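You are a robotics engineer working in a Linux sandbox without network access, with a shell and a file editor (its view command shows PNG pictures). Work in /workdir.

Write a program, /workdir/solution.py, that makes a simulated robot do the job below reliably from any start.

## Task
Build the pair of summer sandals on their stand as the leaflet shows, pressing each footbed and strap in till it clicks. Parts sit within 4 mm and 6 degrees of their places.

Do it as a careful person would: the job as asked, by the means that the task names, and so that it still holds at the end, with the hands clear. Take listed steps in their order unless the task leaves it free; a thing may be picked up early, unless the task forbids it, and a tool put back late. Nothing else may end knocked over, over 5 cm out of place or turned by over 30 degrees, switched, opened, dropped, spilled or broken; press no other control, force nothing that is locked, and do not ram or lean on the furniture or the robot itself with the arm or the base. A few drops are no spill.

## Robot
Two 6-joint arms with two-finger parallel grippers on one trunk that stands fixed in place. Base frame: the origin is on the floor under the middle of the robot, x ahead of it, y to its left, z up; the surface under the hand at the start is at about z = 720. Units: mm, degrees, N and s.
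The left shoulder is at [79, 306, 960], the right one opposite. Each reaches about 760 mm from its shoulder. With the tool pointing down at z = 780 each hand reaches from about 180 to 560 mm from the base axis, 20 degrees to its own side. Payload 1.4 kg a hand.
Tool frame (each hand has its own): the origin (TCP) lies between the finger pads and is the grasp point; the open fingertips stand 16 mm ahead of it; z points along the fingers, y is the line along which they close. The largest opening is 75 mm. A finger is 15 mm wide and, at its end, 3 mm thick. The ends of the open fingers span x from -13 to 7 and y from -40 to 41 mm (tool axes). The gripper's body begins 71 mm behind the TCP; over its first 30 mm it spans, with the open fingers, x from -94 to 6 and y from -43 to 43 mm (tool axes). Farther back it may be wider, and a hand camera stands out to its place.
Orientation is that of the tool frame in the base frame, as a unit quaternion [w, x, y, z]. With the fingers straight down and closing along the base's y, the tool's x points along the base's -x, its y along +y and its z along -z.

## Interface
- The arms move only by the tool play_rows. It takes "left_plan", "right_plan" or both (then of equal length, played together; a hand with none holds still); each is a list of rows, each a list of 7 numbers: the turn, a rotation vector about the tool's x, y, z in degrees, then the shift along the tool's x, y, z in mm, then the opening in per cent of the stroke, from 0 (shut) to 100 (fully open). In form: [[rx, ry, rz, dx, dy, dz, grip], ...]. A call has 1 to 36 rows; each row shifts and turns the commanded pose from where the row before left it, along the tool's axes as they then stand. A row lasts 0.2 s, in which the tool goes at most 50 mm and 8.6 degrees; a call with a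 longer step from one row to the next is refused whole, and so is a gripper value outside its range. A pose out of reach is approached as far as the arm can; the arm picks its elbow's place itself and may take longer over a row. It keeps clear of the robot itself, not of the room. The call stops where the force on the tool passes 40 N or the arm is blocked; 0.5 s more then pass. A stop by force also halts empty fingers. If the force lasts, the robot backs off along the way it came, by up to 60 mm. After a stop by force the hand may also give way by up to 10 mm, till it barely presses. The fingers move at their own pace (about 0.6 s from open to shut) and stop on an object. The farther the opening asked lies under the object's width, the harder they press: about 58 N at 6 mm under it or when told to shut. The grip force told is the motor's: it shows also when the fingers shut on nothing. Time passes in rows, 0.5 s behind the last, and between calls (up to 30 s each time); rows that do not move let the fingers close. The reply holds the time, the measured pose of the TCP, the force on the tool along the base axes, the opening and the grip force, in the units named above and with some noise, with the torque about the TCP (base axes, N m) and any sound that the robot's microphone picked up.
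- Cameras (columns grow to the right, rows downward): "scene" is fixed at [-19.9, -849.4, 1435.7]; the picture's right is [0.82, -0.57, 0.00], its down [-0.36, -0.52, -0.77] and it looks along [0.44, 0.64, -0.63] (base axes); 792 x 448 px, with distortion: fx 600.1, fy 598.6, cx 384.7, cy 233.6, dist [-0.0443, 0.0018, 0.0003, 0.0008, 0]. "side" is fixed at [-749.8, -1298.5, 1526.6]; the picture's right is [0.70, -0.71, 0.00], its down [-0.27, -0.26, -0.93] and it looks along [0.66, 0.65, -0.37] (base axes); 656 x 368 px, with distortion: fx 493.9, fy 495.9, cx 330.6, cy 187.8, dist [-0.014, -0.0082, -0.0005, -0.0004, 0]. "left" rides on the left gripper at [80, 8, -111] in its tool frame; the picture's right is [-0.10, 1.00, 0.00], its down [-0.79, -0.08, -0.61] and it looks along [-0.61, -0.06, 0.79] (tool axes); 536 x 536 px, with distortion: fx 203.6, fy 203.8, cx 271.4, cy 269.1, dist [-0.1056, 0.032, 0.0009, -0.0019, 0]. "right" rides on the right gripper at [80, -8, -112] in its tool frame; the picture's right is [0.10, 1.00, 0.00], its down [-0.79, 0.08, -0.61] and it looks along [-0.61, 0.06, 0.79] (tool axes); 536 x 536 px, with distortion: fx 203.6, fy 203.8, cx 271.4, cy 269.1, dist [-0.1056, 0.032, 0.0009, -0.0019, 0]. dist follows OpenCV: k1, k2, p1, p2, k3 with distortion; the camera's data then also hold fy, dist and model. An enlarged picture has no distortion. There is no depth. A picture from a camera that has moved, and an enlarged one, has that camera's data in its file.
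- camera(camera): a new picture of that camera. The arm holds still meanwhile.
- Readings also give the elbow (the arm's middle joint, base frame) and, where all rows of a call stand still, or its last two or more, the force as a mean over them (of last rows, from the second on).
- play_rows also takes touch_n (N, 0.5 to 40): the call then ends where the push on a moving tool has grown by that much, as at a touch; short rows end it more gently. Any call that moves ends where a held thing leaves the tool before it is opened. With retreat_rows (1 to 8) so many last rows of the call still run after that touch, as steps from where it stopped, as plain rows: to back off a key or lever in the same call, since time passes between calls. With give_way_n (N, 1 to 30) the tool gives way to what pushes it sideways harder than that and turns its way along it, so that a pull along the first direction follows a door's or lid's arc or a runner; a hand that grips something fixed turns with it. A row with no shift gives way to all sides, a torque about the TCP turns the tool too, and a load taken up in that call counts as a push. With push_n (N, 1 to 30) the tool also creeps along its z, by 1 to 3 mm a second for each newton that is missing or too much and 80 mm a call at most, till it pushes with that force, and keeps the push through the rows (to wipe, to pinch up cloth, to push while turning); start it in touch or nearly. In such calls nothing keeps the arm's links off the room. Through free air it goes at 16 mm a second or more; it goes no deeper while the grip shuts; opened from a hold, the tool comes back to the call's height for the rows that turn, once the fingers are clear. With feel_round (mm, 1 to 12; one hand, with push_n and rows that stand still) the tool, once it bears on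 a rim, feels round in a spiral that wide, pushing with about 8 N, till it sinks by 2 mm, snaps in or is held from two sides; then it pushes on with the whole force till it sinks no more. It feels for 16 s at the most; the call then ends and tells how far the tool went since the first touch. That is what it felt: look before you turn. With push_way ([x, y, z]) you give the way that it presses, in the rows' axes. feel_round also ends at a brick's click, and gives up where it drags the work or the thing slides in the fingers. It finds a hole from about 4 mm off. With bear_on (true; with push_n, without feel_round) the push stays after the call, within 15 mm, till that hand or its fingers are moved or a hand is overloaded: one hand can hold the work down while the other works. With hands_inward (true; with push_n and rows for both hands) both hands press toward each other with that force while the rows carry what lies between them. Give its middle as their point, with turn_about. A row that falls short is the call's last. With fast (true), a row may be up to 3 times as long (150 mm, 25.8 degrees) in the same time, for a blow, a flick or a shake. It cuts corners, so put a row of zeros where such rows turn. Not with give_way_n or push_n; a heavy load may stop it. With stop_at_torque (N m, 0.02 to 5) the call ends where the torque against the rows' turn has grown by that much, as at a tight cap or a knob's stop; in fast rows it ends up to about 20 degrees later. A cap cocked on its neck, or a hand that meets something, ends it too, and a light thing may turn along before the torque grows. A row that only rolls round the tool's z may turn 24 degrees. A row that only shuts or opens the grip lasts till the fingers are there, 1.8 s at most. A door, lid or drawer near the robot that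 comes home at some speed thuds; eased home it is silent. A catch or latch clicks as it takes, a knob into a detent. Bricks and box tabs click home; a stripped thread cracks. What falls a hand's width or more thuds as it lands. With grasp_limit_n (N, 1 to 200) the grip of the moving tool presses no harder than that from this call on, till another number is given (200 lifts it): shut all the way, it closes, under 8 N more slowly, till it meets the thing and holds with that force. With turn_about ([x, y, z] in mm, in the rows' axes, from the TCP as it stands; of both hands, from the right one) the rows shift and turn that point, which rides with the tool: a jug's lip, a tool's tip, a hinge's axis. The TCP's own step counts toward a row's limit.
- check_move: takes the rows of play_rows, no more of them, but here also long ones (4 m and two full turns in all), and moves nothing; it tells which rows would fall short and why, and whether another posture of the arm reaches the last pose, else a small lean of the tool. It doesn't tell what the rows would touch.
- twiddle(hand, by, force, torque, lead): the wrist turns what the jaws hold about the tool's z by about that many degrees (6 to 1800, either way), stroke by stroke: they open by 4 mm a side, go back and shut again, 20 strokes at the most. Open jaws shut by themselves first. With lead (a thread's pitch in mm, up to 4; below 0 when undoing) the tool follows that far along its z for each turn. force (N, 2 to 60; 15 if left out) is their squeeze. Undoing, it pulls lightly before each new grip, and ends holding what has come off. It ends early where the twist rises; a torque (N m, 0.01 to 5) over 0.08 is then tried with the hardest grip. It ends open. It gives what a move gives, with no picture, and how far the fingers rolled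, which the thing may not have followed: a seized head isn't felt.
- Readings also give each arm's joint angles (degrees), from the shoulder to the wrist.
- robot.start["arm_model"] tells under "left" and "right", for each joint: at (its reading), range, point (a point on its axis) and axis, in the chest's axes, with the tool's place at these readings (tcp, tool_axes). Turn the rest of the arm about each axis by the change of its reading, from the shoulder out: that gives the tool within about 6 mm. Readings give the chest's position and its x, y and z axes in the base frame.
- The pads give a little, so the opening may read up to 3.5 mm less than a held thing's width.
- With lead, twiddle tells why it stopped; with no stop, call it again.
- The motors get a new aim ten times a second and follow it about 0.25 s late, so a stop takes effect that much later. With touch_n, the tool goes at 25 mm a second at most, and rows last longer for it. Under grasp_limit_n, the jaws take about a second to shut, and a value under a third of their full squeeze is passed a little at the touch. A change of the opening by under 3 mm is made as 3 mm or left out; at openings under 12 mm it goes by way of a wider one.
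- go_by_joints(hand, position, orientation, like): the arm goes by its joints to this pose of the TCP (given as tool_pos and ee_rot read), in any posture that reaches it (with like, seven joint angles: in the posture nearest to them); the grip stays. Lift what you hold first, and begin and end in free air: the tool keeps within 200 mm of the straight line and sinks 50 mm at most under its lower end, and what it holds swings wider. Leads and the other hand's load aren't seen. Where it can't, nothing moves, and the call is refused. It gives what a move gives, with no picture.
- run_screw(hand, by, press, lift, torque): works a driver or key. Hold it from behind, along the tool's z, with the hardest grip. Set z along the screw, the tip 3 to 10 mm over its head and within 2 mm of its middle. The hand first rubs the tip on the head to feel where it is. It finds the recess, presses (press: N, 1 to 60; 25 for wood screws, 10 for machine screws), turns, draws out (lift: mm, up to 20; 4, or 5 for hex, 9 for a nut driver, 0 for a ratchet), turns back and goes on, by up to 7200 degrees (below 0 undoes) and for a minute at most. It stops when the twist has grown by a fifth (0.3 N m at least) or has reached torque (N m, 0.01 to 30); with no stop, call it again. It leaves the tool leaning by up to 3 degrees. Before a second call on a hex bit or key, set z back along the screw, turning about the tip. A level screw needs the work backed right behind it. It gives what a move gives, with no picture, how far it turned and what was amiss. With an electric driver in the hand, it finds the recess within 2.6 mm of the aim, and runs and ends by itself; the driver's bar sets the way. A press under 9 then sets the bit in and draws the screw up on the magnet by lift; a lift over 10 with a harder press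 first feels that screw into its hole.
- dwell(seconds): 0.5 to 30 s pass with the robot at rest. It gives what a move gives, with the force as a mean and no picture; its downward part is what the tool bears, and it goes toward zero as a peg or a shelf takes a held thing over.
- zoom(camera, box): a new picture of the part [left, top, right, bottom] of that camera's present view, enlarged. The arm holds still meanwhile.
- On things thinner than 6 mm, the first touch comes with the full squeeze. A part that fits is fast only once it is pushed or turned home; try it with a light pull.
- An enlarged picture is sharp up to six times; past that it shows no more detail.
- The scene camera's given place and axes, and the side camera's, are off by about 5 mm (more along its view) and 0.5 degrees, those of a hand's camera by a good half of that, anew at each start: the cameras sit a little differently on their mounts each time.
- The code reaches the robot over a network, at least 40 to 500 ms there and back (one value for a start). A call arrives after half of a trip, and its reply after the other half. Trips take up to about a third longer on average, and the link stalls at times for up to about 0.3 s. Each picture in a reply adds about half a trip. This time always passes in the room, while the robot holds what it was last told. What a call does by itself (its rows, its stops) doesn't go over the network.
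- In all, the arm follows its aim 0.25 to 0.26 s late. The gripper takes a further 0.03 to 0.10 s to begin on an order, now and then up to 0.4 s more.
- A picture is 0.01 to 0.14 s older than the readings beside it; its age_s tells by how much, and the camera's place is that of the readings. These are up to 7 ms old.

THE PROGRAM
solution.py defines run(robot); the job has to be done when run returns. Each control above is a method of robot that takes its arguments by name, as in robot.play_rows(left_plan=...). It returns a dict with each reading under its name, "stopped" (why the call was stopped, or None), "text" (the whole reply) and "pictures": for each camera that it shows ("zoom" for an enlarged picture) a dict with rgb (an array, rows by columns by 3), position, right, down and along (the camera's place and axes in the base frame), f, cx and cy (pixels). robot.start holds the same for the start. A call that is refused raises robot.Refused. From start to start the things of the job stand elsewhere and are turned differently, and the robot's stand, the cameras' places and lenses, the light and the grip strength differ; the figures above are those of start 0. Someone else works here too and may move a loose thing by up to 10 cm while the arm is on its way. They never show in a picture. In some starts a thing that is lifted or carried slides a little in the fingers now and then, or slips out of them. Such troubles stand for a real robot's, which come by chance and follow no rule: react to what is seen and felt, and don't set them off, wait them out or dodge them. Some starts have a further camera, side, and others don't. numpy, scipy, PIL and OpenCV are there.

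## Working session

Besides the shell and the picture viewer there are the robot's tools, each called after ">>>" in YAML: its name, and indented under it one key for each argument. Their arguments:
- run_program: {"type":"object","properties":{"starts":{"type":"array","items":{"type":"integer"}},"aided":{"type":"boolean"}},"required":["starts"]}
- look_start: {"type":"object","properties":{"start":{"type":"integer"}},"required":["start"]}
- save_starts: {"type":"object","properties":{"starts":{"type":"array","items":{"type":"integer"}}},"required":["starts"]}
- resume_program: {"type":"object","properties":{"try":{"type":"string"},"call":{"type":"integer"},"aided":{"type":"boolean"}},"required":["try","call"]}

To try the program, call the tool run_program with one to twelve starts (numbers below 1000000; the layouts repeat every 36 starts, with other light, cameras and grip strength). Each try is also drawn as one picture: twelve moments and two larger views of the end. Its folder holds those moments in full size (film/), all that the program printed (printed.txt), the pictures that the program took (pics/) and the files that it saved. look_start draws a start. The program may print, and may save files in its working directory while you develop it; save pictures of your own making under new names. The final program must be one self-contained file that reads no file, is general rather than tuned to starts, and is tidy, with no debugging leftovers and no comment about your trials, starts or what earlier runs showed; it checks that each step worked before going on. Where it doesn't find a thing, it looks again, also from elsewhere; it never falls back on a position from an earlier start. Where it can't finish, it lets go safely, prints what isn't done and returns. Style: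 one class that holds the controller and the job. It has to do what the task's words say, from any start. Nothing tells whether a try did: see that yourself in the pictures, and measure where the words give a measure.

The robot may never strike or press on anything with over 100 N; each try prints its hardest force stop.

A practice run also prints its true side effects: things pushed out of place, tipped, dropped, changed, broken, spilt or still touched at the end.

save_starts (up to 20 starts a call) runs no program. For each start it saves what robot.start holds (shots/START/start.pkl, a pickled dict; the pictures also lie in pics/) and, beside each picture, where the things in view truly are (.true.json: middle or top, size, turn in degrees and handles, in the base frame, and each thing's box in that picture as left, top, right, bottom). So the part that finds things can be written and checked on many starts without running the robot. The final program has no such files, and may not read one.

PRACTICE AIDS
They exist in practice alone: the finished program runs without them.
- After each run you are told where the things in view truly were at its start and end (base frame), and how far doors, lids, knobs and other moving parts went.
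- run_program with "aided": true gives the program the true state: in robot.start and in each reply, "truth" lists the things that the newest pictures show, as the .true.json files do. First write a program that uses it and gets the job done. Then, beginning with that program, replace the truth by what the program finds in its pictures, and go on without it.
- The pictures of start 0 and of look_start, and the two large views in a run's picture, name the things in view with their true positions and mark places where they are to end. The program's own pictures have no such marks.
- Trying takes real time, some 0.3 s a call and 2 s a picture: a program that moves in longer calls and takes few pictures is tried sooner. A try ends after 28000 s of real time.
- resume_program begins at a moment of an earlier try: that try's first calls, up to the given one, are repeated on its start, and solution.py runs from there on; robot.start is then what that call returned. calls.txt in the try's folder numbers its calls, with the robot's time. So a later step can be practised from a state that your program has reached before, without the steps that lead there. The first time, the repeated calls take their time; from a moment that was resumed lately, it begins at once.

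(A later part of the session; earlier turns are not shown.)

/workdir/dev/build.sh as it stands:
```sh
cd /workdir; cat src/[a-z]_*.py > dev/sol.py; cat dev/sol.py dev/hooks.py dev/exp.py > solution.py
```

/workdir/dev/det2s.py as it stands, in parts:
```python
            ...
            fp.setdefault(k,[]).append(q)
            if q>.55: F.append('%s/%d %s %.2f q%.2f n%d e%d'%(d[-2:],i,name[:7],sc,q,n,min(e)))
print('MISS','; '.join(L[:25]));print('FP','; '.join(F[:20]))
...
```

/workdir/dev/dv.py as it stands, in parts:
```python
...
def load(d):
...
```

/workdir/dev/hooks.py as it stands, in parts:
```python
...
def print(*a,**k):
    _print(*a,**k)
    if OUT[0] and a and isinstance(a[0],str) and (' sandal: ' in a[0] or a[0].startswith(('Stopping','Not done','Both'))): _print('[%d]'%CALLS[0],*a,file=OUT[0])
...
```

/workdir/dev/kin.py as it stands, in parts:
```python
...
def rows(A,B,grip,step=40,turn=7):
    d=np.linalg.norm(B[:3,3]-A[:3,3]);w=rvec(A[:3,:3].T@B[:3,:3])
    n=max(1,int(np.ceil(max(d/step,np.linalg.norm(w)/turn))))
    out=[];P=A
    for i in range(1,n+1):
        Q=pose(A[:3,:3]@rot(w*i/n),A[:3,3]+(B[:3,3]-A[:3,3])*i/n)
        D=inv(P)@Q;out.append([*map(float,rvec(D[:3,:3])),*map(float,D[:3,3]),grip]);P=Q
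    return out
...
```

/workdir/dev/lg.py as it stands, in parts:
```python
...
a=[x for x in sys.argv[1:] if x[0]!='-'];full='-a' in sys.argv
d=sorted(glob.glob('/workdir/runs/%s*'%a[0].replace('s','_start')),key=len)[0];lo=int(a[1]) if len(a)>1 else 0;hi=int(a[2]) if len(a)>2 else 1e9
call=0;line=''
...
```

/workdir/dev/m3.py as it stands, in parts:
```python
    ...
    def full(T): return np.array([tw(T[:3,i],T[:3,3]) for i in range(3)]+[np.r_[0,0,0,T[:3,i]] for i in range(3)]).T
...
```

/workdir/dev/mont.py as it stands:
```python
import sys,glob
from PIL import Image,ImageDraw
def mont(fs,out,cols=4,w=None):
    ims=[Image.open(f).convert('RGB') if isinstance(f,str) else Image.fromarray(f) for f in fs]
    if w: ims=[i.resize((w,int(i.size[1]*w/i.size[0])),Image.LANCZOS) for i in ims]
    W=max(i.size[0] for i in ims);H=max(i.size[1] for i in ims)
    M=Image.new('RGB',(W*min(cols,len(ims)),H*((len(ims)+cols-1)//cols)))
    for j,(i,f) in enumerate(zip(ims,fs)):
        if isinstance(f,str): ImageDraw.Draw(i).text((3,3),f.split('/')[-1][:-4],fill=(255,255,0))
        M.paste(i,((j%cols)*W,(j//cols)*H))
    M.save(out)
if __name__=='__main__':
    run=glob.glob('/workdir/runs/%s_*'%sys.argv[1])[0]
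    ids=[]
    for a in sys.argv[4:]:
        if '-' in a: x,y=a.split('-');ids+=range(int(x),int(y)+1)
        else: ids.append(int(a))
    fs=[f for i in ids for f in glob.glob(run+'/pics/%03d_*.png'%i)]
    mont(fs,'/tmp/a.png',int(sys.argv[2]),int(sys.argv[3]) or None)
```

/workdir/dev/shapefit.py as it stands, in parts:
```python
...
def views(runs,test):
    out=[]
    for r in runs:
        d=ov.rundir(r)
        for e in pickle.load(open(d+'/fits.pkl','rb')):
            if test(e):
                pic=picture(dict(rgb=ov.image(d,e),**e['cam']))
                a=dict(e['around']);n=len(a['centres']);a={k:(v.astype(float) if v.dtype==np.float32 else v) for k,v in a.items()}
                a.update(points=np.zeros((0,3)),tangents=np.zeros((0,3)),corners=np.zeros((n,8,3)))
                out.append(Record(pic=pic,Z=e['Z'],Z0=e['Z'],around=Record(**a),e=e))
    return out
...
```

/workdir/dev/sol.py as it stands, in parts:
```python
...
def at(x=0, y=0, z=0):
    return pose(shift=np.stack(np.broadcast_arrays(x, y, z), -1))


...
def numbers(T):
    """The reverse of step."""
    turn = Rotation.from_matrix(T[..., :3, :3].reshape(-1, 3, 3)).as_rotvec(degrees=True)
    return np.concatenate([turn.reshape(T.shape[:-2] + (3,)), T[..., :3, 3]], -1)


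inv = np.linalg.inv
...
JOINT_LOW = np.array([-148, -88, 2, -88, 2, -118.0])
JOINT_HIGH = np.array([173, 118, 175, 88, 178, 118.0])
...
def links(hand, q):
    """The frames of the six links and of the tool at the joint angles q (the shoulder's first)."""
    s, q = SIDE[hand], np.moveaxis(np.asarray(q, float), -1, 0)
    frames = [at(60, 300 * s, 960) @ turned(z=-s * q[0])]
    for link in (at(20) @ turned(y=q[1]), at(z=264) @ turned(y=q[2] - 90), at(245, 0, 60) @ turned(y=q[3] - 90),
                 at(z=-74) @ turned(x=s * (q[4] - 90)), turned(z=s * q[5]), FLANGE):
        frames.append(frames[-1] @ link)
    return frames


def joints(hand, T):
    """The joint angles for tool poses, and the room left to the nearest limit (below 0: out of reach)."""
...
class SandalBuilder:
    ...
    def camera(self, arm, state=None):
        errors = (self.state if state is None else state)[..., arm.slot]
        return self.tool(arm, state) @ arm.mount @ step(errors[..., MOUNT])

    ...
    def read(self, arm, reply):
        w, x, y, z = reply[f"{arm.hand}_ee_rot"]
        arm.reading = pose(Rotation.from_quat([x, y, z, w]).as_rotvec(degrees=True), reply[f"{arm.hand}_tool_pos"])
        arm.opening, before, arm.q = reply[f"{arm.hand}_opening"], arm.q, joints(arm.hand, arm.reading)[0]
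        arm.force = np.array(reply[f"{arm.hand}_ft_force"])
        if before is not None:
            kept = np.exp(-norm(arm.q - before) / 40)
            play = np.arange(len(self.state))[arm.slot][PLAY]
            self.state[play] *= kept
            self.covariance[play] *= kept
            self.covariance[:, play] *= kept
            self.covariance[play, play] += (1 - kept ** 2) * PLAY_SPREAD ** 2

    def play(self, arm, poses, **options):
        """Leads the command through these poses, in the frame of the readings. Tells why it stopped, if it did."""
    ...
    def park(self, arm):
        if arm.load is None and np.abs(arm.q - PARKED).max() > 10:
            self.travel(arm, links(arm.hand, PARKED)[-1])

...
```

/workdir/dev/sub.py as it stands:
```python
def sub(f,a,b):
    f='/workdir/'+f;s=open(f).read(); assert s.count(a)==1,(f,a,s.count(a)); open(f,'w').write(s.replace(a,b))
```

```bash
cd /workdir && python3 dev/lg.py 016s2 235 290 | cut -c1-420; echo ...; python3 dev/lg.py 016s2 480 1010 | cut -c1-330 | head -70
```

```text
 l:rp.81/66 l:rf.80/30 in:True [0.6 -0.3 0. 1.1 1.2 2.6] l:rf.93/40 in:True [-0.2 -0. 0.4 0.4 0.1 2.6]
[244 t=507] PRESS right footbed [[0 -20 12]] r:ST.80/68 r:rf.83/35 s1.0(1) [255] HEARD snap [[-0.9, -0.4, 18.0]] clicked True
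[257 t=542] TAKE left left footbed at [423.5 130.2 746.6] w 44.5 toolz [1. 1. -10.] cost 0.1 q [27. 40. 101. 32. 96. 33.] l:lf.01/74 l:lf.01/79
left sandal: the left footbed isn't where it was
[260 t=557] BACK OFF
[261 t=560] LOCATE left footbed
[261 t=560] CONFIRM left footbed l:lf.01/75!4 l:lf.01/73!6 l:lf.00/69!4 l:lf.03/59!18 sure False
[265 t=568] OVERVIEW left [423 130]
FOUND left footbed [439.2 -425.4 722.6] off truth [8.2 -7.7 -6.4]
[272 t=574] CONFIRM left footbed r:lf.84/84!14 r:lf.80/112 r:BO.87/32 sure True
[278 t=595] TAKE right left footbed at [434.7 -415.3 733.1] w 44.5 toolz [2. 0. -10.] cost 0.3 q [-19. 35. 115. 18. 83. -18.] r:lf.87/93 s1.1(1) s0.5(1) r:lf.90/57
[287 t=613] PUT right left footbed left opening 43.5 toolz [2. 0. -10.] cost 0 q [40. 40. 95. 35. 95. 41.] r:lf.78/27 r:ST.90/63
...
 r:ST.98/51 l:rp.71/106 r:rp.61/75 r:rp.66/81 l:ws.76/116 r:ws.88/102 s1.0(6) l:rp.71/91 r:rp.64/57 r:rp.75/70 l:ws.75/111 r:ws.89/96 s0.7(1) l:rp.71/77 r:rp.64/55 r:rp.77/66 l:ws.75/97 r:ws.92/90 in:True [0.6 0.3 -179.5 0.7 0.7 10.1] l:ws.26/62!5 l:ws.31/67!17 r:ws.24/94!7 r:ws.31/82!17
[508 t=1024] LOCATE white strap
[508 t=1024] CONFIRM white strap
right sandal: no free way for the left arm
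[508 t=1024] BACK OFF
[512 t=1032] LOCATE white strap
[512 t=1032] CONFIRM white strap r:ws.25/129!18 r:ws.26/127!37 r:ws.27/135!23 r:ws.37/95!42 sure False
[519 t=1060] OVERVIEW right [439 -145]
[526 t=1065] OVERVIEW right [319 -115]
FOUND white strap [418.1 -143.3 753.3] off truth [13.6 9.5 -16.7]
[533 t=1072] CONFIRM white strap r:ws.82/160!37 r:ws.76/168 r:BO.90/35 sure True
[538 t=1085] TAKE left white strap at [409.8 -147.1 760.3] w 2.6 toolz [7. -2. -7.] cost 1.0 q [60. 57. 73. 11. 116. -33.] l:ws.85/147 s1.1(2) s0.7(2) l:ws.83/135
[551 t=1119] PUT left white strap right opening 2.7 toolz [10. -2. 0.] cost 1.0 q [67. 74. 88. -73. 142. -84.] l:ws.72/129 l:ST.00/0 r:ws.85/107 r:ST.83/53 l:rp.73/92 r:rp.66/121 r:rp.66/119 l:ws.73/128 r:ws.85/107 s1.3(6) l:rp.64/76 l:rp.73/83!3 r:rp.59/104 r:rp.61/106 l:ws.76/116 r:ws.90/98 s0.9(6) l:rp.70/69 r:rp.58/86 r:rp.6
[590 t=1173] LOCATE white strap
[590 t=1173] CONFIRM white strap
right sandal: no free way for the left arm
[590 t=1173] BACK OFF
[593 t=1180] LOCATE white strap
[593 t=1180] CONFIRM white strap r:ws.29/114!20 r:ws.29/111!19 r:ws.34/134!13 r:ws.34/128!14 sure False
[600 t=1207] OVERVIEW right [440 -144]
FOUND white strap [523.1 -136.8 740.5] off truth [10.2 5.8 -15.2]
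[607 t=1214] CONFIRM white strap r:ws.00/0 r:ws.09/71!19 r:ws.10/61!19 sure False
[611 t=1227] OVERVIEW right [319 -109]
FOUND white strap [197.7 -296.1 755.2] off truth [-306.4 -151.8 0.2]
[618 t=1233] CONFIRM white strap r:ws.51/68!15 r:ws.47/69!15 r:ws.11/147!9 r:ws.42/95!23 r:ws.07/165!9 r:ws.32/97!42 sure False
[624 t=1251] OVERVIEW right [530 -237]
[631 t=1257] OVERVIEW right [300 -92]
[638 t=1270] OVERVIEW right [530 -209]
FOUND white strap [517.6 -134.5 738.9] off truth [8.7 5.1 -16.2]
[646 t=1284] CONFIRM white strap r:ws.49/98!21 r:ws.47/88!21 r:ws.21/74!9 r:ws.35/61!16 r:ws.27/43!3 r:ws.26/40!5 sure False
[652 t=1303] OVERVIEW right [300 -49]
FOUND white strap [192.1 -275. 742.7] off truth [-314.5 -130.6 -12.1]
[659 t=1309] CONFIRM white strap r:ws.44/73!11 r:ws.45/72!11 r:ws.08/139!9 r:ws.41/81!19 r:ws.08/110!5 r:ws.43/84!12 sure False
[665 t=1328] OVERVIEW right [530 -278]
FOUND white strap [514.2 -132.7 742.2] off truth [5.8 9.4 -12.6]
[672 t=1334] CONFIRM white strap r:ws.41/80!17 r:ws.48/58!17 r:ws.12/66!11 r:ws.23/84!11 r:ws.20/73!7 r:ws.31/91!14 sure False
[678 t=1357] OVERVIEW right [316 -434]
[686 t=1373] OVERVIEW left [300 13]
[694 t=1392] OVERVIEW right [530 -193]
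FOUND white strap [514.6 -134.6 745. ] off truth [5.5 7.6 -9.9]
[701 t=1400] CONFIRM white strap r:ws.82/38!23 r:ws.40/39!8 r:ws.84/49!18 r:BO.85/31 sure True
right sandal: no way to bring the white strap to its place
[706 t=1412] BACK OFF
[708 t=1416] LOCATE white strap
[708 t=1416] CONFIRM white strap r:ws.15/109!5 r:ws.17/84!19 r:ws.18/126!12 r:ws.42/77!31 sure False
[712 t=1426] OVERVIEW right [526 -144]
FOUND white strap [516.1 -134.1 740. ] off truth [7.5 6.5 -14.9]
[719 t=1432] CONFIRM white strap r:ws.44/83!18 r:ws.49/83!20 r:ws.30/69!5 r:ws.32/64!6 r:ws.23/51!14 r:ws.26/51!16 sure False
[725 t=1449] OVERVIEW right [406 -148]
FOUND white strap [513.4 -143.4 742.4] off truth [6. 0.1 -12.3]
[733 t=1460] CONFIRM white strap r:ws.77/39!26 r:ws.05/41!10 r:ws.11/41!12 r:ws.06/65 r:ws.08/91!16 sure False
[739 t=1477] OVERVIEW right [327 -68]
FOUND white strap [613.8 -348.5 738.9] off truth [111.4 -202.2 -16.8]
[746 t=1482] CONFIRM white strap r:ws.15/171!21 r:ws.16/161!24 r:ws.08/173!22 r:ws.09/177!21 sure False
[751 t=1502] OVERVIEW right [300 -75]
FOUND white strap [186.1 -170.5 746.1] off truth [-322.1 -26.9 -8.6]
[758 t=1511] CONFIRM white strap r:ws.45/72!14 r:ws.43/86!18 r:ws.05/166!4 r:ws.31/103!23 r:ws.05/162!5 r:ws.36/103!27 sure False
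[764 t=1529] OVERVIEW right [530 -99]
FOUND white strap [627.9 -356.5 740.5] off truth [122.5 -207.7 -15.3]
[771 t=1538] CONFIRM white strap r:ws.18/120!27 r:ws.41/92!30 r:ws.16/173!15 r:ws.17/156!20 sure False
[775 t=1554] OVERVIEW right [300 -74]
FOUND white strap [185.5 -262.1 743.5] off truth [-323.3 -117.5 -11.4]
[783 t=1565] CONFIRM white strap r:ws.46/69!18 r:ws.49/65!18 r:ws.08/128!7 r:ws.47/71!18 r:ws.06/139!11 r:ws.39/92!20 sure False
[789 t=1583] OVERVIEW right [300 -314]
FOUND white strap [182.5 -448.8 745.7] off truth [-328.3 -303. -9.6]
[796 t=1591] CONFIRM white strap r:ws.41/89!13 r:ws.42/90!15 r:ws.16/99!6 r:ws.24/66!4 r:ws.12/80!20 r:ws.41/80!6 sure False
[802 t=1611] OVERVIEW right [530 -416]
FOUND white strap [512.7 -120. 738.5] off truth [2.6 21.8 -16.5]
[809 t=1619] CONFIRM white strap r:ws.44/63!11 r:ws.48/52!16 r:ws.36/34!5 r:ws.82/35!21 r:BO.67/46 sure True
right sandal: no way to bring the white strap to its place
```

View /workdir/runs/016_start2/film.png

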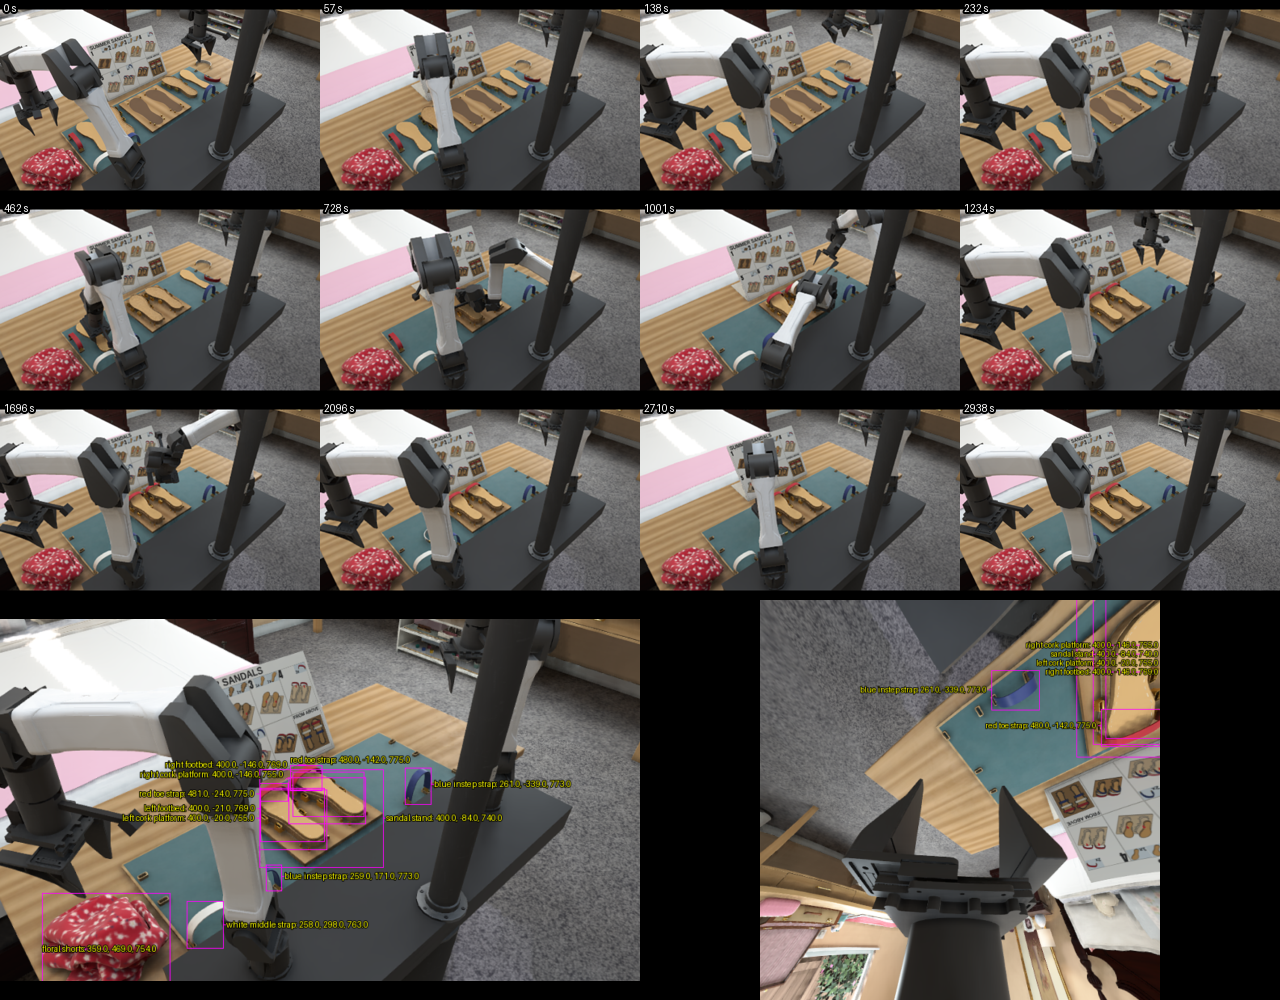

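```bash
cd /workdir && cat > dev/rw.py <<'E'
"""rw.py RUN from to: row data"""
import sys,glob,pickle,numpy as np
np.set_printoptions(precision=1,suppress=True,linewidth=200)
d=sorted(glob.glob('/workdir/runs/%s*'%sys.argv[1].replace('s','_start')),key=len)[0]
for r in pickle.load(open(d+'/rows.pkl','rb')):
    if int(sys.argv[2])<=r['call']<=int(sys.argv[3]):
        print(r['call'],r['hand'][0],'n',len(r['rows']),'d',r['rows'][:,:6].sum(0),'pos',np.array(r['tool_pos']),'F',np.array(r['ft_force']),'q',np.array(r['joint angles'])[[0,1,3,4,5,6]],'o',r['opening'],r['opt'] or '',(r['stopped'] or '')[:25],r['heard'] or '')
E
python3 dev/rw.py 016s2 470 506 | cut -c1-210; grep -n "PUT" runs/016_start2/log.txt | cut -c1-150 | head -8; cat > dev/ov.py <<'E'
"""ov.py RUN COLS W call[r]...: fit overlays -> /tmp/a.png"""
import sys,glob,pickle,cv2,numpy as np
from mont import mont
def rundir(r): return sorted(glob.glob('/workdir/runs/%s*'%r.replace('s','_start')),key=len)[0]
def image(d,e):
    return cv2.imread(d+'/ov%d.jpg'%-e['n'] if e['n']<0 else d+'/pics/%03d_zoom.png'%e['n'])[...,::-1].copy()
if __name__=='__main__':
    d=rundir(sys.argv[1]);L=pickle.load(open(d+'/fits.pkl','rb'));ims=[]
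    for c in sys.argv[4:]:
        raw=c.endswith('r');c=int(c.rstrip('r'))
        e=max([e for e in L if e['call']==c],key=lambda e:e['q']);im=((image(d,e)/255.)**.75*255).astype(np.uint8)
        if not raw:
            for u,s in zip(e['uv'],e['signed']): cv2.circle(im,tuple(np.round(u).astype(int).tolist()),1,(0,255,0) if s else (255,0,255),-1)
        cv2.putText(im,'%d %s %.2f'%(c,e['name'],e['q']),(4,16),0,.6,(255,255,0),2);ims.append(im)
    mont(ims,'/tmp/a.png',int(sys.argv[2]),int(sys.argv[3]))
E
grep -n "fit" runs/016_start2/log.txt | awk -F'[][]' '$2>=488 && $2<=508' | cut -c1-110
```

```text
470 l n 1 d [-0.1 -0.1 -0.3  0.3  0.   1.3] pos [376.9 140.8 748.2] F [0.3 1.3 0.2] q [ 27.1  39.8 106.7  28.   88.  -11.2] o 20.1   
471 l n 1 d [ 0.  0.  0.  0.  0. -0.] pos [376.4 140.8 748.2] F [0.  0.1 0.2] q [ 27.2  39.8 106.6  28.1  88.1 -11.2] o 3.1   
472 l n 7 d [  0.    0.1  -0.   -3.4  -0.6 -39.9] pos [372.6 142.  783.1] F [-0.5 -0.6  0. ] q [ 27.3  34.9 105.4  35.1  88.1 -11.1] o 3.1   
474 l n 36 d [ -47.9  -29.4   45.9 -178.    17.   -41.6] pos [467.   -8.7 894.3] F [ 0.3 -0.1  0.9] q [ 51.3  32.3 108.5 -13.1 125.7 -50.9] o 3.1   
475 l n 35 d [ -30.8   -0.2    7.  -139.3  -68.7  -35.5] pos [ 423.1 -146.8  861.1] F [-0.1  0.6 -0.2] q [ 67.9  71.5  79.4 -63.8 153.6 -85.5] o 3.1   
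478 r n 24 d [-29.1  30.9  20.3  -9.9 181.4 207.2] pos [ 420.1 -281.2  889. ] F [-0.4  0.  -0.6] q [-18.6  35.1  96.   57.3  47.5  38.1] o 75.1   
485 l n 3 d [  0.2  -0.1   0.    3.7 -20.    1. ] pos [ 425.3 -146.2  840.5] F [ 0.8 -1.1 -0.7] q [ 67.7  74.7  77.6 -64.2 153.3 -84.6] o 3.1   
486 l n 1 d [ 0.4  0.1  0.1  1.7 -4.7 -1.3] pos [ 424.6 -145.   837.7] F [-0.4 -0.1  0.3] q [ 67.7  75.1  77.7 -64.9 153.3 -84.7] o 3.1   
487 l n 1 d [ 0.5  0.1  0.2  0.5 -2.6 -0.7] pos [ 424.6 -144.9  832. ] F [ 0.3 -0.2 -0.4] q [ 67.7  75.   77.8 -62.8 153.3 -82.9] o 3.1   
488 l n 1 d [-0.3  0.  -0.  -0.2  1.9 -0.6] pos [ 423.3 -144.9  833.3] F [ 1.3 -1.8 -1.2] q [ 67.8  75.1  77.7 -63.2 153.6 -83.5] o 3.1   
489 l n 1 d [-0.1 -0.1 -0.1 -0.   0.9  0.4] pos [ 423.7 -144.   833.2] F [ 0.  -0.4 -0.7] q [ 67.7  75.1  78.  -63.9 153.5 -83.8] o 3.1   
490 l n 1 d [ 0.  -0.1 -0.1 -0.8  0.9  0.1] pos [ 423.8 -144.   833.4] F [-0.6  0.6 -0.5] q [ 67.7  75.1  77.9 -63.9 153.5 -83.8] o 3.1   
491 l n 1 d [ 0.  -0.1 -0.1 -0.8  0.8  0. ] pos [ 423.5 -144.5  833.6] F [-0.2 -0.1  0.3] q [ 67.8  75.1  77.9 -63.9 153.5 -83.8] o 3.1   
496 l n 1 d [-0.2 -0.  -0.1 -0.7  0.6 -0.3] pos [ 423.6 -145.1  834.8] F [-0.4  0.1  0.3] q [ 67.8  75.2  77.7 -64.1 153.5 -84.1] o 3.1   
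497 l n 6 d [ -0.    0.1  -0.1   1.7 -16.5  -0.6] pos [ 422.9 -146.1  826. ] F [-1.5  1.3  1.2] q [ 67.9  77.5  75.6 -65.1 153.9 -84.4] o 3.1 {'touch_n': 8}  
502 l n 1 d [-0.3  0.2 -0.4 -1.6  7.6 -0. ] pos [ 422.1 -145.6  825.3] F [-1.2  1.3  2. ] q [ 68.   77.   76.4 -64.8 153.9 -83.9] o 3.1   
503 l n 1 d [-0.  0. -0.  0.  0. -0.] pos [ 422.8 -146.2  827.7] F [-0.2  0.6 -0.5] q [ 67.9  76.9  76.2 -65.  153.8 -84.2] o 20.7   
504 l n 6 d [  0.1  -0.1  -0.1  -2.8   1.2 -30.1] pos [ 407.5 -146.2  823.7] F [ 1.  -1.3 -1.2] q [ 69.5  76.7  78.  -66.7 155.3 -84.2] o 20.7   
505 l n 4 d [-0.  -0.2 -0.  -1.7 26.2 14.8] pos [ 421.5 -145.7  851.1] F [0.1 0.  0.3] q [ 68.   72.5  79.2 -63.7 153.9 -84.1] o 20.7   
506 l n 1 d [ 0. -0.  0. -0.  0.  0.] pos [ 421.4 -146.2  852.1] F [-0.8 -0.7  0.3] q [ 68.   72.1  79.7 -63.6 153.5 -83.9] o 75.1   
182:[145 t=346] PUT left left platform left opening 53.7 toolz [  1.   0. -10.] cost 0 q [45. 47. 86. 40. 96. 53.]
218:[183 t=409] PUT right right platform right opening 53.7 toolz [  1.  -0. -10.] cost 0 q [ 24.  32. 116.  26.  91.  27.]
253:[214 t=463] PUT left right footbed right opening 45.2 toolz [ 4. -0. -9.] cost 0 q [ 59.  63.  52.  51. 106.  60.]
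316:[287 t=613] PUT right left footbed left opening 43.5 toolz [  2.   0. -10.] cost 0 q [40. 40. 95. 35. 95. 41.]
357:[332 t=682] PUT right red strap left opening 2.7 toolz [10. -2. -1.] cost 4.3 q [ 47.  57. 123. -72. 150. 105.]
417:[396 t=810] PUT left red strap right opening 19.0 toolz [-0. -7. -7.] cost 1.0 q [ 39.  65.  52.  30.  55. -33.]
477:[449 t=912] PUT right white strap REST [343.8 110.1 738.5] opening 3.1 toolz [ 2.  3. -9.] cost 0 q [48. 52. 84. 20. 85. -5.]
490:[473 t=970] PUT left white strap right opening 3.1 toolz [10. -1.  0.] cost 1.0 q [ 68.  78.  76. -65. 154. -84.]
508:   [492] fit l:right platform q=0.71 n=91 d= [ 0.1 -0.   0.1  0.5 -0.8 -0.1]
510:   [493] fit r:right platform q=0.64 n=57 d= [-0.1  0.1 -0.2  0.  -0.1 -0. ]
511:   [493] fit r:right platform q=0.75 n=70 d= [ 0.5  2.5  0.2 -0.2 -0.1  1.1]
513:   [494] fit l:white strap q=0.75 n=111 d= [ 0.1  0.  -0.2  0.1  0.  -0.1]
515:   [495] fit r:white strap q=0.89 n=96 d= [ 0.3 -0.1  0.1 -0.1  0.1 -0.2]
518:   [498] fit l:right platform q=0.71 n=77 d= [ 0.1 -0.1  0.   0.4 -0.7 -0.4]
520:   [499] fit r:right platform q=0.64 n=55 d= [-0.1  0.1 -0.2  0.1 -0.  -0. ]
521:   [499] fit r:right platform q=0.77 n=66 d= [ 0.8  2.   0.  -0.1  0.2  0.2]
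523:   [500] fit l:white strap q=0.75 n=97 d= [-0.   0.2  0.1  0.  -0.3 -0.1]
525:   [501] fit r:white strap q=0.92 n=90 d= [ 0.2 -0.2 -0.  -0.2  0.1  0. ]
528:   [507] fit l:white strap q=0.26 n=62 d= [ 2.3 -0.1  0.4  3.3 -1.3 -3.1]
529:   [507] fit l:white strap q=0.31 n=67 d= [-7.5 -9.3 -2.8 10.1 -1.4 -6.7]
530:   [508] fit r:white strap q=0.24 n=94 d= [ 6.2 -1.1 -0.2 -0.6 -2.6 -2.8]
531:   [508] fit r:white strap q=0.31 n=82 d= [ -3.6   4.1   6.1 -11.5  -9.   -5.4]
```

```bash
cd /workdir/dev && python3 ov.py 016s2 3 500 495r 501r 508r 494r 500r 507r
```

```text
[ WARN:0@0.068] global loadsave.cpp:275 findDecoder imread_('/workdir/runs/016_start2/pics/204_zoom.png'): can't open/read file: check file path/integrity
Traceback (most recent call last):
  File "/workdir/dev/ov.py", line 11, in <module>
    e=max([e for e in L if e['call']==c],key=lambda e:e['q']);im=((image(d,e)/255.)**.75*255).astype(np.uint8)
                                                                   ~~~~~^^^^^
  File "/workdir/dev/ov.py", line 6, in image
    return cv2.imread(d+'/ov%d.jpg'%-e['n'] if e['n']<0 else d+'/pics/%03d_zoom.png'%e['n'])[...,::-1].copy()
           ~~~~~~~~~~~~~~~~~~~~~~~~~~~~~~~~~~~~~~~~~~~~~~~~~~~~~~~~~~~~~~~~~~~~~~~~~~~~~~~~~^^^^^^^^^^
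TypeError: 'NoneType' object is not subscriptable
```

View /tmp/a.png

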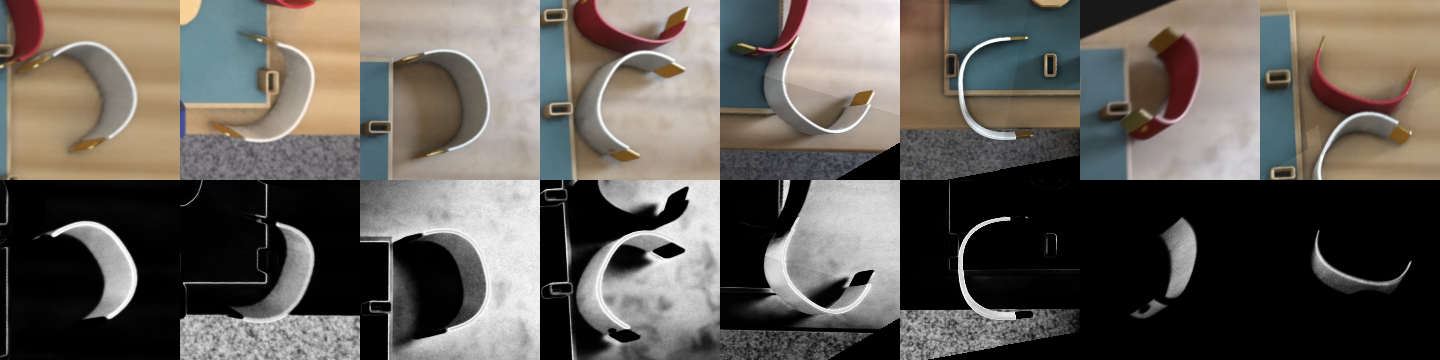

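```bash
cd /workdir && ls runs/016_start2/pics | grep png | sed -n '1,8p;$p' | tr '\n' ' '; ls runs/016_start2/pics | grep -c png; ls runs/016_start7/pics | grep -c png; ls runs/016_start2/pics | grep png | sed -n '50,70p' | tr '\n' ' '; du -sh runs/016_start2; ls runs/016_start2 | tr '\n' ' ' | cut -c1-300; ls runs/016_start2/cp
```

```text
000_left.png 000_right.png 000_scene.png 000_side.png 001_zoom.png 002_zoom.png 007_zoom.png 008_zoom.png 998_zoom.png 645
345
092_zoom.png 093_zoom.png 095_zoom.png 096_zoom.png 099_zoom.png 1000_zoom.png 1001_zoom.png 1002_zoom.png 1003_zoom.png 1004_zoom.png 1005_zoom.png 1008_zoom.png 1009_zoom.png 1010_zoom.png 1011_zoom.png 1012_zoom.png 1013_zoom.png 1016_zoom.png 1018_zoom.png 101_zoom.png 1020_zoom.png 264M	runs/016_start2
calls.txt cp film film.png fits.pkl log.txt ov10.jpg ov1009.jpg ov272.jpg ov42.jpg ov51.jpg ov526.jpg ov533.jpg ov59.jpg ov607.jpg ov618.jpg ov631.jpg ov638.jpg ov646.jpg ov659.jpg ov66.jpg ov672.jpg ov685.jpg ov693.jpg ov701.jpg ov719.jpg ov733.jpg ov74.jpg ov746.jpg ov758.jpg ov771.jpg ov783.jpg o
136.pkl
172.pkl
204.pkl
257.pkl
322.pkl
385.pkl
439.pkl
```

```bash
cd /workdir/dev && sed -i "s#'/pics/%03d_zoom.png'%e\['n'\]#'/pics/%03d_zoom.png'%e['call']#" ov.py && python3 ov.py 016s2 3 500 495r 501r 508r 494r 500r 507r
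```

```text
[ WARN:0@0.063] global loadsave.cpp:275 findDecoder imread_('/workdir/runs/016_start2/pics/495_zoom.png'): can't open/read file: check file path/integrity
Traceback (most recent call last):
  File "/workdir/dev/ov.py", line 11, in <module>
    e=max([e for e in L if e['call']==c],key=lambda e:e['q']);im=((image(d,e)/255.)**.75*255).astype(np.uint8)
                                                                   ~~~~~^^^^^
  File "/workdir/dev/ov.py", line 6, in image
    return cv2.imread(d+'/ov%d.jpg'%-e['n'] if e['n']<0 else d+'/pics/%03d_zoom.png'%e['call'])[...,::-1].copy()
           ~~~~~~~~~~~~~~~~~~~~~~~~~~~~~~~~~~~~~~~~~~~~~~~~~~~~~~~~~~~~~~~~~~~~~~~~~~~~~~~~~~~~^^^^^^^^^^
TypeError: 'NoneType' object is not subscriptable
```

View /tmp/a.png

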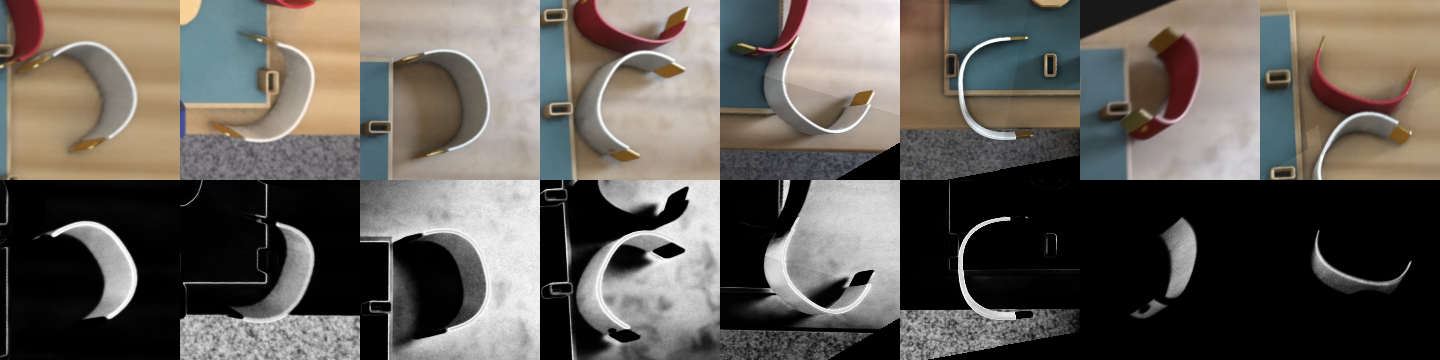

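```bash
cd /workdir && ls runs/016_start2/pics | grep png | sed 's/_.*//' | sort -n | awk '$1>470 && $1<530' | tr '\n' ' '; echo; sed -n '490,512p' runs/016_start2/calls.txt | tr '\n' ';'; wc -l runs/016_start2/calls.txt; python3 - <<'E'
import pickle,glob,json
L=pickle.load(open('/workdir/runs/016_start2/fits.pkl','rb'))
J={int(f.split('/')[-1].split('_')[0]):json.load(open(f)) for f in glob.glob('/workdir/runs/016_start2/pics/*_zoom.json')}
for e in L[::25]:
    print(e['call'],[k for k,j in J.items() if all(abs(j[a]-e['cam'][a])<.06 for a in('f','cx','cy'))],end='; ')
E
```

```text
476 477 481 482 494 501 504 514 519 526 529 
490 1006.4 s play_rows;491 1007.5 s play_rows;492 1007.9 s zoom;493 1008.7 s zoom;494 1009.7 s zoom;495 1010.5 s zoom;496 1012.1 s play_rows;497 1014.1 s play_rows;498 1014.5 s zoom;499 1015.2 s zoom;500 1016.2 s zoom;501 1017.0 s zoom;502 1018.4 s play_rows;503 1019.7 s play_rows;504 1021.3 s play_rows;505 1023.0 s play_rows;506 1024.4 s play_rows;507 1024.8 s zoom;508 1026.0 s zoom;509 1028.1 s play_rows;510 1029.6 s play_rows;511 1031.4 s play_rows;512 1032.5 s play_rows;1640 runs/016_start2/calls.txt
1 [1]; 42 []; 90 [115]; 51 []; 147 [182]; 197 [235]; 272 []; 341 [388]; 403 [453]; 476 [529]; 519 [574]; 571 [616, 638, 627]; 618 []; 659 []; 693 []; 735 [796]; 773 [835]; 809 []; 848 []; 881 [945]; 912 [977]; 947 []; 985 []; 1015 [1082]; 1155 [1224]; 1297 [1368]; 1445 [1121, 1306, 1167, 1349, 1517, 1282, 1681]; 1587 [1237, 1683, 1308, 1661, 1493, 1519]; 
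```

```bash
cd /workdir/dev && python3 - <<'E'
from sub import sub
sub('dev/ov.py',"""    return cv2.imread(d+'/ov%d.jpg'%-e['n'] if e['n']<0 else d+'/pics/%03d_zoom.png'%e['call'])[...,::-1].copy()""",
"""    fs=sorted(glob.glob(d+'/pics/*_zoom.png'),key=lambda f:int(f.split('/')[-1][:-9]))
    return cv2.imread(d+'/ov%d.jpg'%-e['n'] if e['n']<0 else fs[e['n']-1])[...,::-1].copy()""")
E
rm /tmp/a.png; python3 ov.py 016s2 3 500 495r 501r 508r 494r 500r 507r && ls -la /tmp/a.png
```

```text
-rw-r--r-- 1 agent agent 2070616 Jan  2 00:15 /tmp/a.png
```

View /tmp/a.png

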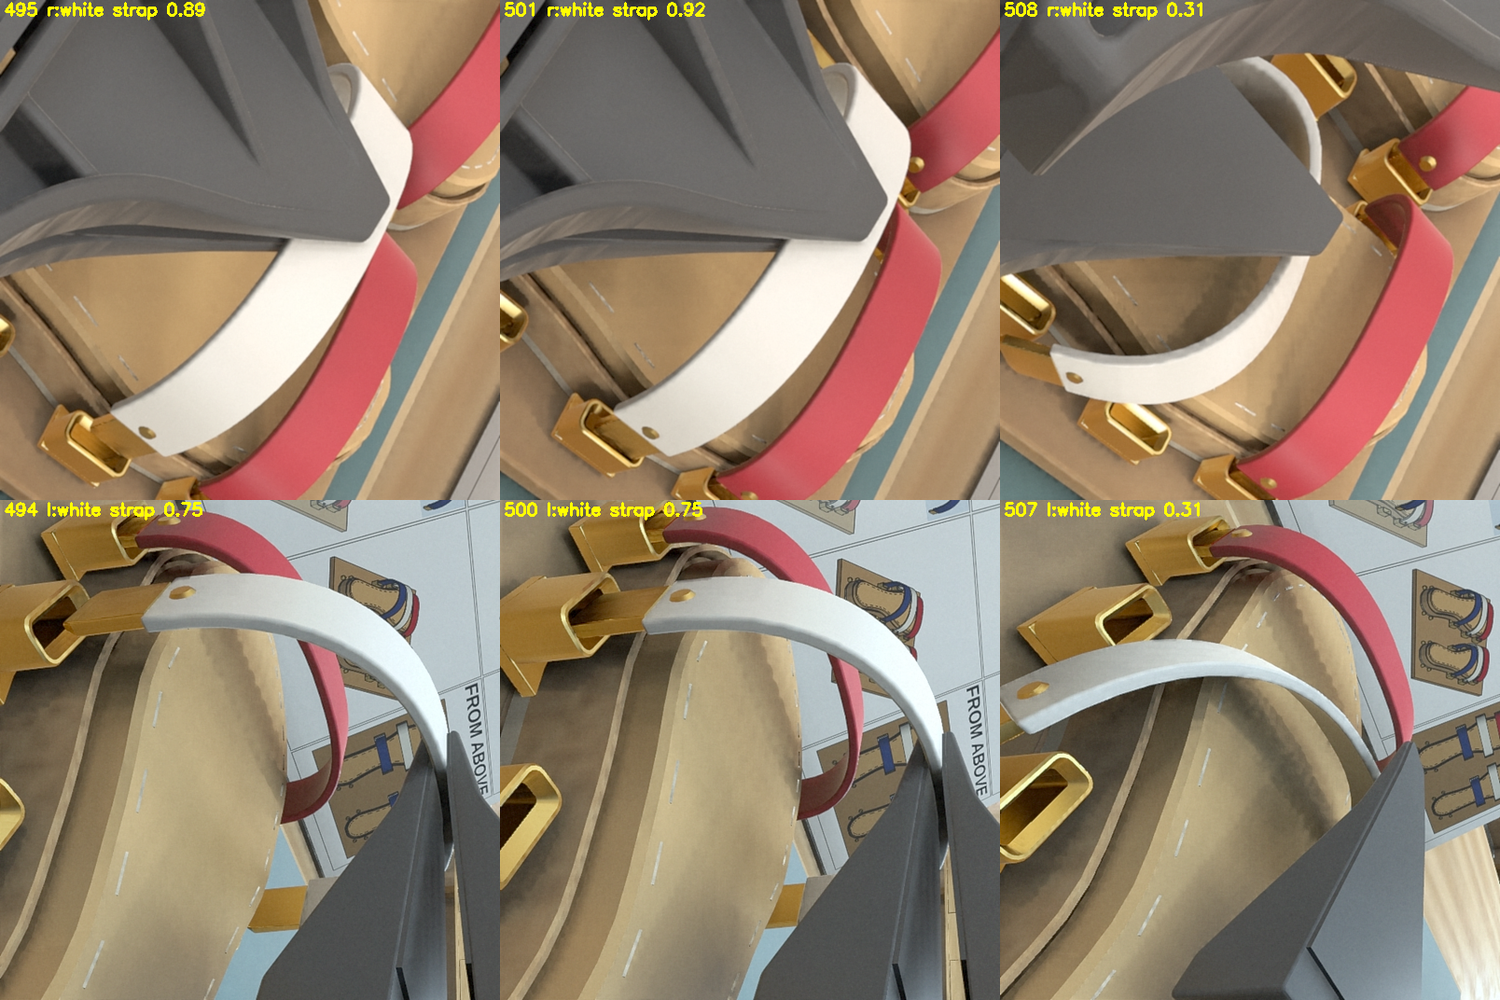

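```bash
cd /workdir && cat > dev/exp.py <<'E'
RESUME=None
def experiment(s,robot):
    arm=s.arms[0]
    def check(poses):
        path=np.array([arm.reading]+list(poses))
        rows=np.c_[numbers(inv(path[:-1])@path[1:]),np.full(len(path)-1,30)]
        r=robot.check_move(left_plan=rows.tolist());print({k:v for k,v in r.items() if k!='pictures'})
    q=np.array([67.9,76.9,76.2,-65.,153.8,-84.2]);T=links('left',q)[-1];print(T)
    way=list(links('left',np.linspace(arm.q,joints('left',at(z=80)@T)[0],12)[1:])[-1])
    check(way+[at(z=z)@T for z in(40,20,0,-10)])
    check(way+[T]+[T@at(z=-d) for d in(5,10,15,20,25,30,40,60)])
    s.play(arm,way+[at(z=40)@T,T]);print(arm.reading[:3,3],arm.q)
    for i in range(6):
        r=robot.play_rows(left_plan=[[0,0,0,0,0,-8,100]]);print(r['left_tool_pos'],r['left_ft_force'])
    print(r['text']);print([k for k in r])
    for c in('scene','side'):
        try: cv2.imwrite(c+'.png',robot.camera(camera=c)['pictures'][c]['rgb'][...,::-1])
        except Exception as e: print(e)
E
sh dev/build.sh
```

```text
(no output)
```

>>> run_program:
  starts: [2]
  aided: true

```text
start 2: the program ran to its end; ended at 14 s after 11 calls; force stops 0; side effects: none; picture: runs/017_start2/film.png
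truly, at the start (base frame, mm): sandal stand middle [400.0, -84.0, 740.0], turned -90.0 degrees; left cork platform middle [429.0, 127.0, 741.0], turned -90.0 degrees; right cork platform middle [430.0, -294.0, 741.0], turned -90.0 degrees; left footbed middle [431.0, -421.0, 735.0], turned -90.0 degrees; red toe strap middle [366.0, -504.0, 739.0], turned -155.0 degrees; white middle strap middle [258.0, 298.0, 763.0], turned -90.0 degrees; blue instep strap middle [261.0, -339.0, 773.0], turned -90.0 degrees; right footbed middle [428.0, 253.0, 735.0], turned -90.0 degrees; red toe strap middle [438.0, 334.0, 755.0], turned 0.0 degrees; white middle strap middle [513.0, -606.0, 730.0], turned 23.0 degrees; blue instep strap middle [259.0, 171.0, 773.0], turned -90.0 degrees; floral shorts middle [359.0, 469.0, 754.0], its own corners (two of the hem, then the upper outer ends) [[349.0, 423.0, 721.0], [478.0, 432.0, 721.0], [477.0, 536.0, 725.0], [329.0, 562.0, 722.0]], the middle of its top edge [435.0, 489.0, 721.0], 18% lying open; teal felt board middle [395.0, -84.0, 728.0], turned -90.0 degrees
truly, at the end (base frame, mm): sandal stand middle [400.0, -84.0, 740.0], turned -90.0 degrees; left cork platform middle [429.0, 127.0, 741.0], turned -90.0 degrees; right cork platform middle [430.0, -294.0, 741.0], turned -90.0 degrees; left footbed middle [431.0, -421.0, 735.0], turned -90.0 degrees; red toe strap middle [366.0, -504.0, 739.0], turned -155.0 degrees; white middle strap middle [258.0, 298.0, 763.0], turned -90.0 degrees; blue instep strap middle [261.0, -339.0, 773.0], turned -90.0 degrees; right footbed middle [428.0, 253.0, 735.0], turned -90.0 degrees; red toe strap middle [438.0, 334.0, 755.0], turned 0.0 degrees; white middle strap middle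 [513.0, -606.0, 730.0], turned 23.0 degrees; blue instep strap middle [259.0, 171.0, 773.0], turned -90.0 degrees; teal felt board middle [395.0, -84.0, 728.0], turned -90.0 degrees; leaflet middle [694.0, -150.0, 853.0], turned -92.0 degrees
```

```bash
cd /workdir && cut -c1-900 runs/017_start2/log.txt
```

```text
[[   0.1   -0.     1.   423. ]
 [   1.     0.1   -0.1 -145.9]
 [  -0.1    1.     0.   827.6]
 [   0.     0.     0.     1. ]]
{'stopped': None, 'text': 'every row is in reach', 'every row is in reach': '', 'truth': [{'name': 'sandal stand', 'centre': [400.0, -84.0, 740.0], 'size': [262.0, 262.0, 23.0], 'yaw': -90.0, 'tilt': 0, 'foot_top_z': [729.0, 752.0]}, {'name': 'left cork platform', 'centre': [429.0, 127.0, 741.0], 'size': [111.0, 235.0, 24.0], 'yaw': -90.0, 'tilt': 0, 'foot_top_z': [729.0, 753.0]}, {'name': 'right cork platform', 'centre': [430.0, -294.0, 741.0], 'size': [111.0, 235.0, 24.0], 'yaw': -90.0, 'tilt': 0, 'foot_top_z': [729.0, 753.0]}, {'name': 'left footbed', 'centre': [431.0, -421.0, 735.0], 'size': [80.0, 227.0, 12.0], 'yaw': -90.0, 'tilt': 0, 'foot_top_z': [729.0, 741.0]}, {'name': 'red toe strap', 'centre': [366.0, -504.0, 739.0], 'size': [96.0, 20.0, 52.0], 'yaw': -155.0, 'tilt': 90, 'foot_top_z': [729.0, 749.0]}, {'name': 'white middle strap', 'centre': [258.0, 298.0, 763.0], 'size': [1
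{'stopped': None, 'text': "left hand would fall short: row 16, 17, 18, 19, 20 (row 16: the arm would meet the robot's body; short by 4.0 mm and 0.0 degrees; no clear posture reaches the last pose from here; it does with the tool turned by [1.0, 15.0, -2.0] degrees about the base axes)", 'left hand would fall short': "row 16, 17, 18, 19, 20 (row 16: the arm would meet the robot's body; short by 4.0 mm and 0.0 degrees; no clear posture reaches the last pose from here; it does with the tool turned by [1.0, 15.0, -2.0] degrees about the base axes)", 'truth': [{'name': 'sandal stand', 'centre': [400.0, -84.0, 740.0], 'size': [262.0, 262.0, 23.0], 'yaw': -90.0, 'tilt': 0, 'foot_top_z': [729.0, 752.0]}, {'name': 'left cork platform', 'centre': [429.0, 127.0, 741.0], 'size': [111.0, 235.0, 24.0], 'yaw': -90.0, 'tilt': 0, 'foot_top_z': [729.0, 753.0]}, {'name': 'right cork platform', 'centre': [4
[ 423.7 -146.7  825.1] [ 67.8  77.   76.  -64.  153.6 -83.6]
[416.4, -144.4, 821.8] [-0.4, -1.1, -0.8]
[407.3, -143.8, 823.1] [0.5, -1.6, -2.0]
[407.4, -143.8, 822.5] [0.2, -0.3, -0.7]
[407.4, -143.8, 822.5] [0.6, -0.6, 0.3]
[407.4, -143.8, 822.6] [0.4, -1.5, -0.7]
[407.4, -143.8, 822.6] [0.0, -0.6, -0.7]
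t: 12.8
left_tool_pos: [407.4, -143.8, 822.6]
left_ee_rot: [0.55, 0.485, 0.511, 0.449]
left_ft_force: [0.0, -0.6, -0.7]
left_moment: [-0.05, 0.02, -0.02]
left_opening: 75.1
left_grasp_force: 0.1
left_joint angles: [69.4, 76.2, 0.0, 79.1, -66.3, 155.1, -83.6]
left_elbow: [157.0, 40.9, 1023.0]
left hand out of reach, approached as far as the arm can: row 1 (row 1: the arm would meet the robot's body; short by 8.0 mm and 0.0 degrees)
right_tool_pos: [279.7, -278.4, 1001.8]
right_ee_rot: [-0.001, 0.002, 1.0, 0.001]
right_ft_force: [0.2, -0.1, -0.2]
right_moment: [0.02, 0.02, 0.01]
right_opening: 75.1
right_grasp_force: 0.0
right_joint angles: [4.6, -1.4, 0.0, 101.1, 80.5, 89.9, 4.8]
right_elbow: [72.8, -299.0, 1224.0]
left joints allow a turn about the tool's z of: [30.0, -200.0]
chest position: [0.1, -0.0, 959.9]
chest axes: [[1.0, 0.0, 0.0], [0.0, 1.0, 0.0], [0.0, 0.0, 1.0]]
['stopped', 'text', 't', 'left_tool_pos', 'left_ee_rot', 'left_ft_force', 'left_moment', 'left_opening', 'left_grasp_force', 'left_joint angles', 'left_elbow', 'left hand out of reach, approached as far as the arm can', 'right_tool_pos', 'right_ee_rot', 'right_ft_force', 'right_moment', 'right_opening', 'right_grasp_force', 'right_joint angles', 'right_elbow', "left joints allow a turn about the tool's z of", 'chest position', 'chest axes', 'truth', 'pictures']
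calls 1 cpu 0
left [0. 0. 0. 0. 0. 0. 0. 0. 0. 0. 0. 0. 0. 0. 0. 0. 0. 0. 0. 0. 0. 0. 0. 0. 0. 0. 0. 0.]
right [0. 0. 0. 0. 0. 0. 0. 0. 0. 0. 0. 0. 0. 0. 0. 0. 0. 0. 0. 0. 0. 0. 0. 0. 0. 0. 0. 0.]
```

```bash
cd /workdir && cat > dev/exp.py <<'E'
RESUME=None
def experiment(s,robot):
    import re
    rng=np.random.default_rng(int(abs(s.arms[0].reading[1,3])*10));D=[];t0=time.time()
    for arm in s.arms: s.park(arm)
    while time.time()-t0<420 and len(D)<1500:
        arm=s.arms[len(D)%2]
        while True:
            q=rng.uniform(np.maximum(JOINT_LOW+3,(-70,-40,0,-99,0,-200)),np.minimum(JOINT_HIGH-3,(110,200,200,200,200,200)));F=links(arm.hand,q);T=F[-1]
            if T[0,3]>170 and 730<T[2,3]<1050 and T[2,2]<0.15 and min(F[3][2,3],F[4][2,3])>760 and np.abs(joints(arm.hand,T)[0]-q).max()<.1 and (min(f[0,3] for f in F[3:])<210 or rng.random()<.05): break
        Q=arm.q+(q-arm.q)*(np.arange(37)/36)[:,None]**.7;path=links(arm.hand,Q)[-1];path[0]=arm.command
        rows=np.c_[numbers(inv(path[:-1])@path[1:]),np.full(36,rng.choice([10,100]))]
        try: r=robot.check_move(**{arm.hand+'_plan':rows.tolist()});D.append((arm.hand,Q,r['text'],rows[0,6]))
        except robot.Refused as e: print(e)
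    pickle.dump(D,open('body.pkl','wb'));print(len(D),time.time()-t0)
E
sh dev/build.sh
```

```text
(no output)
```

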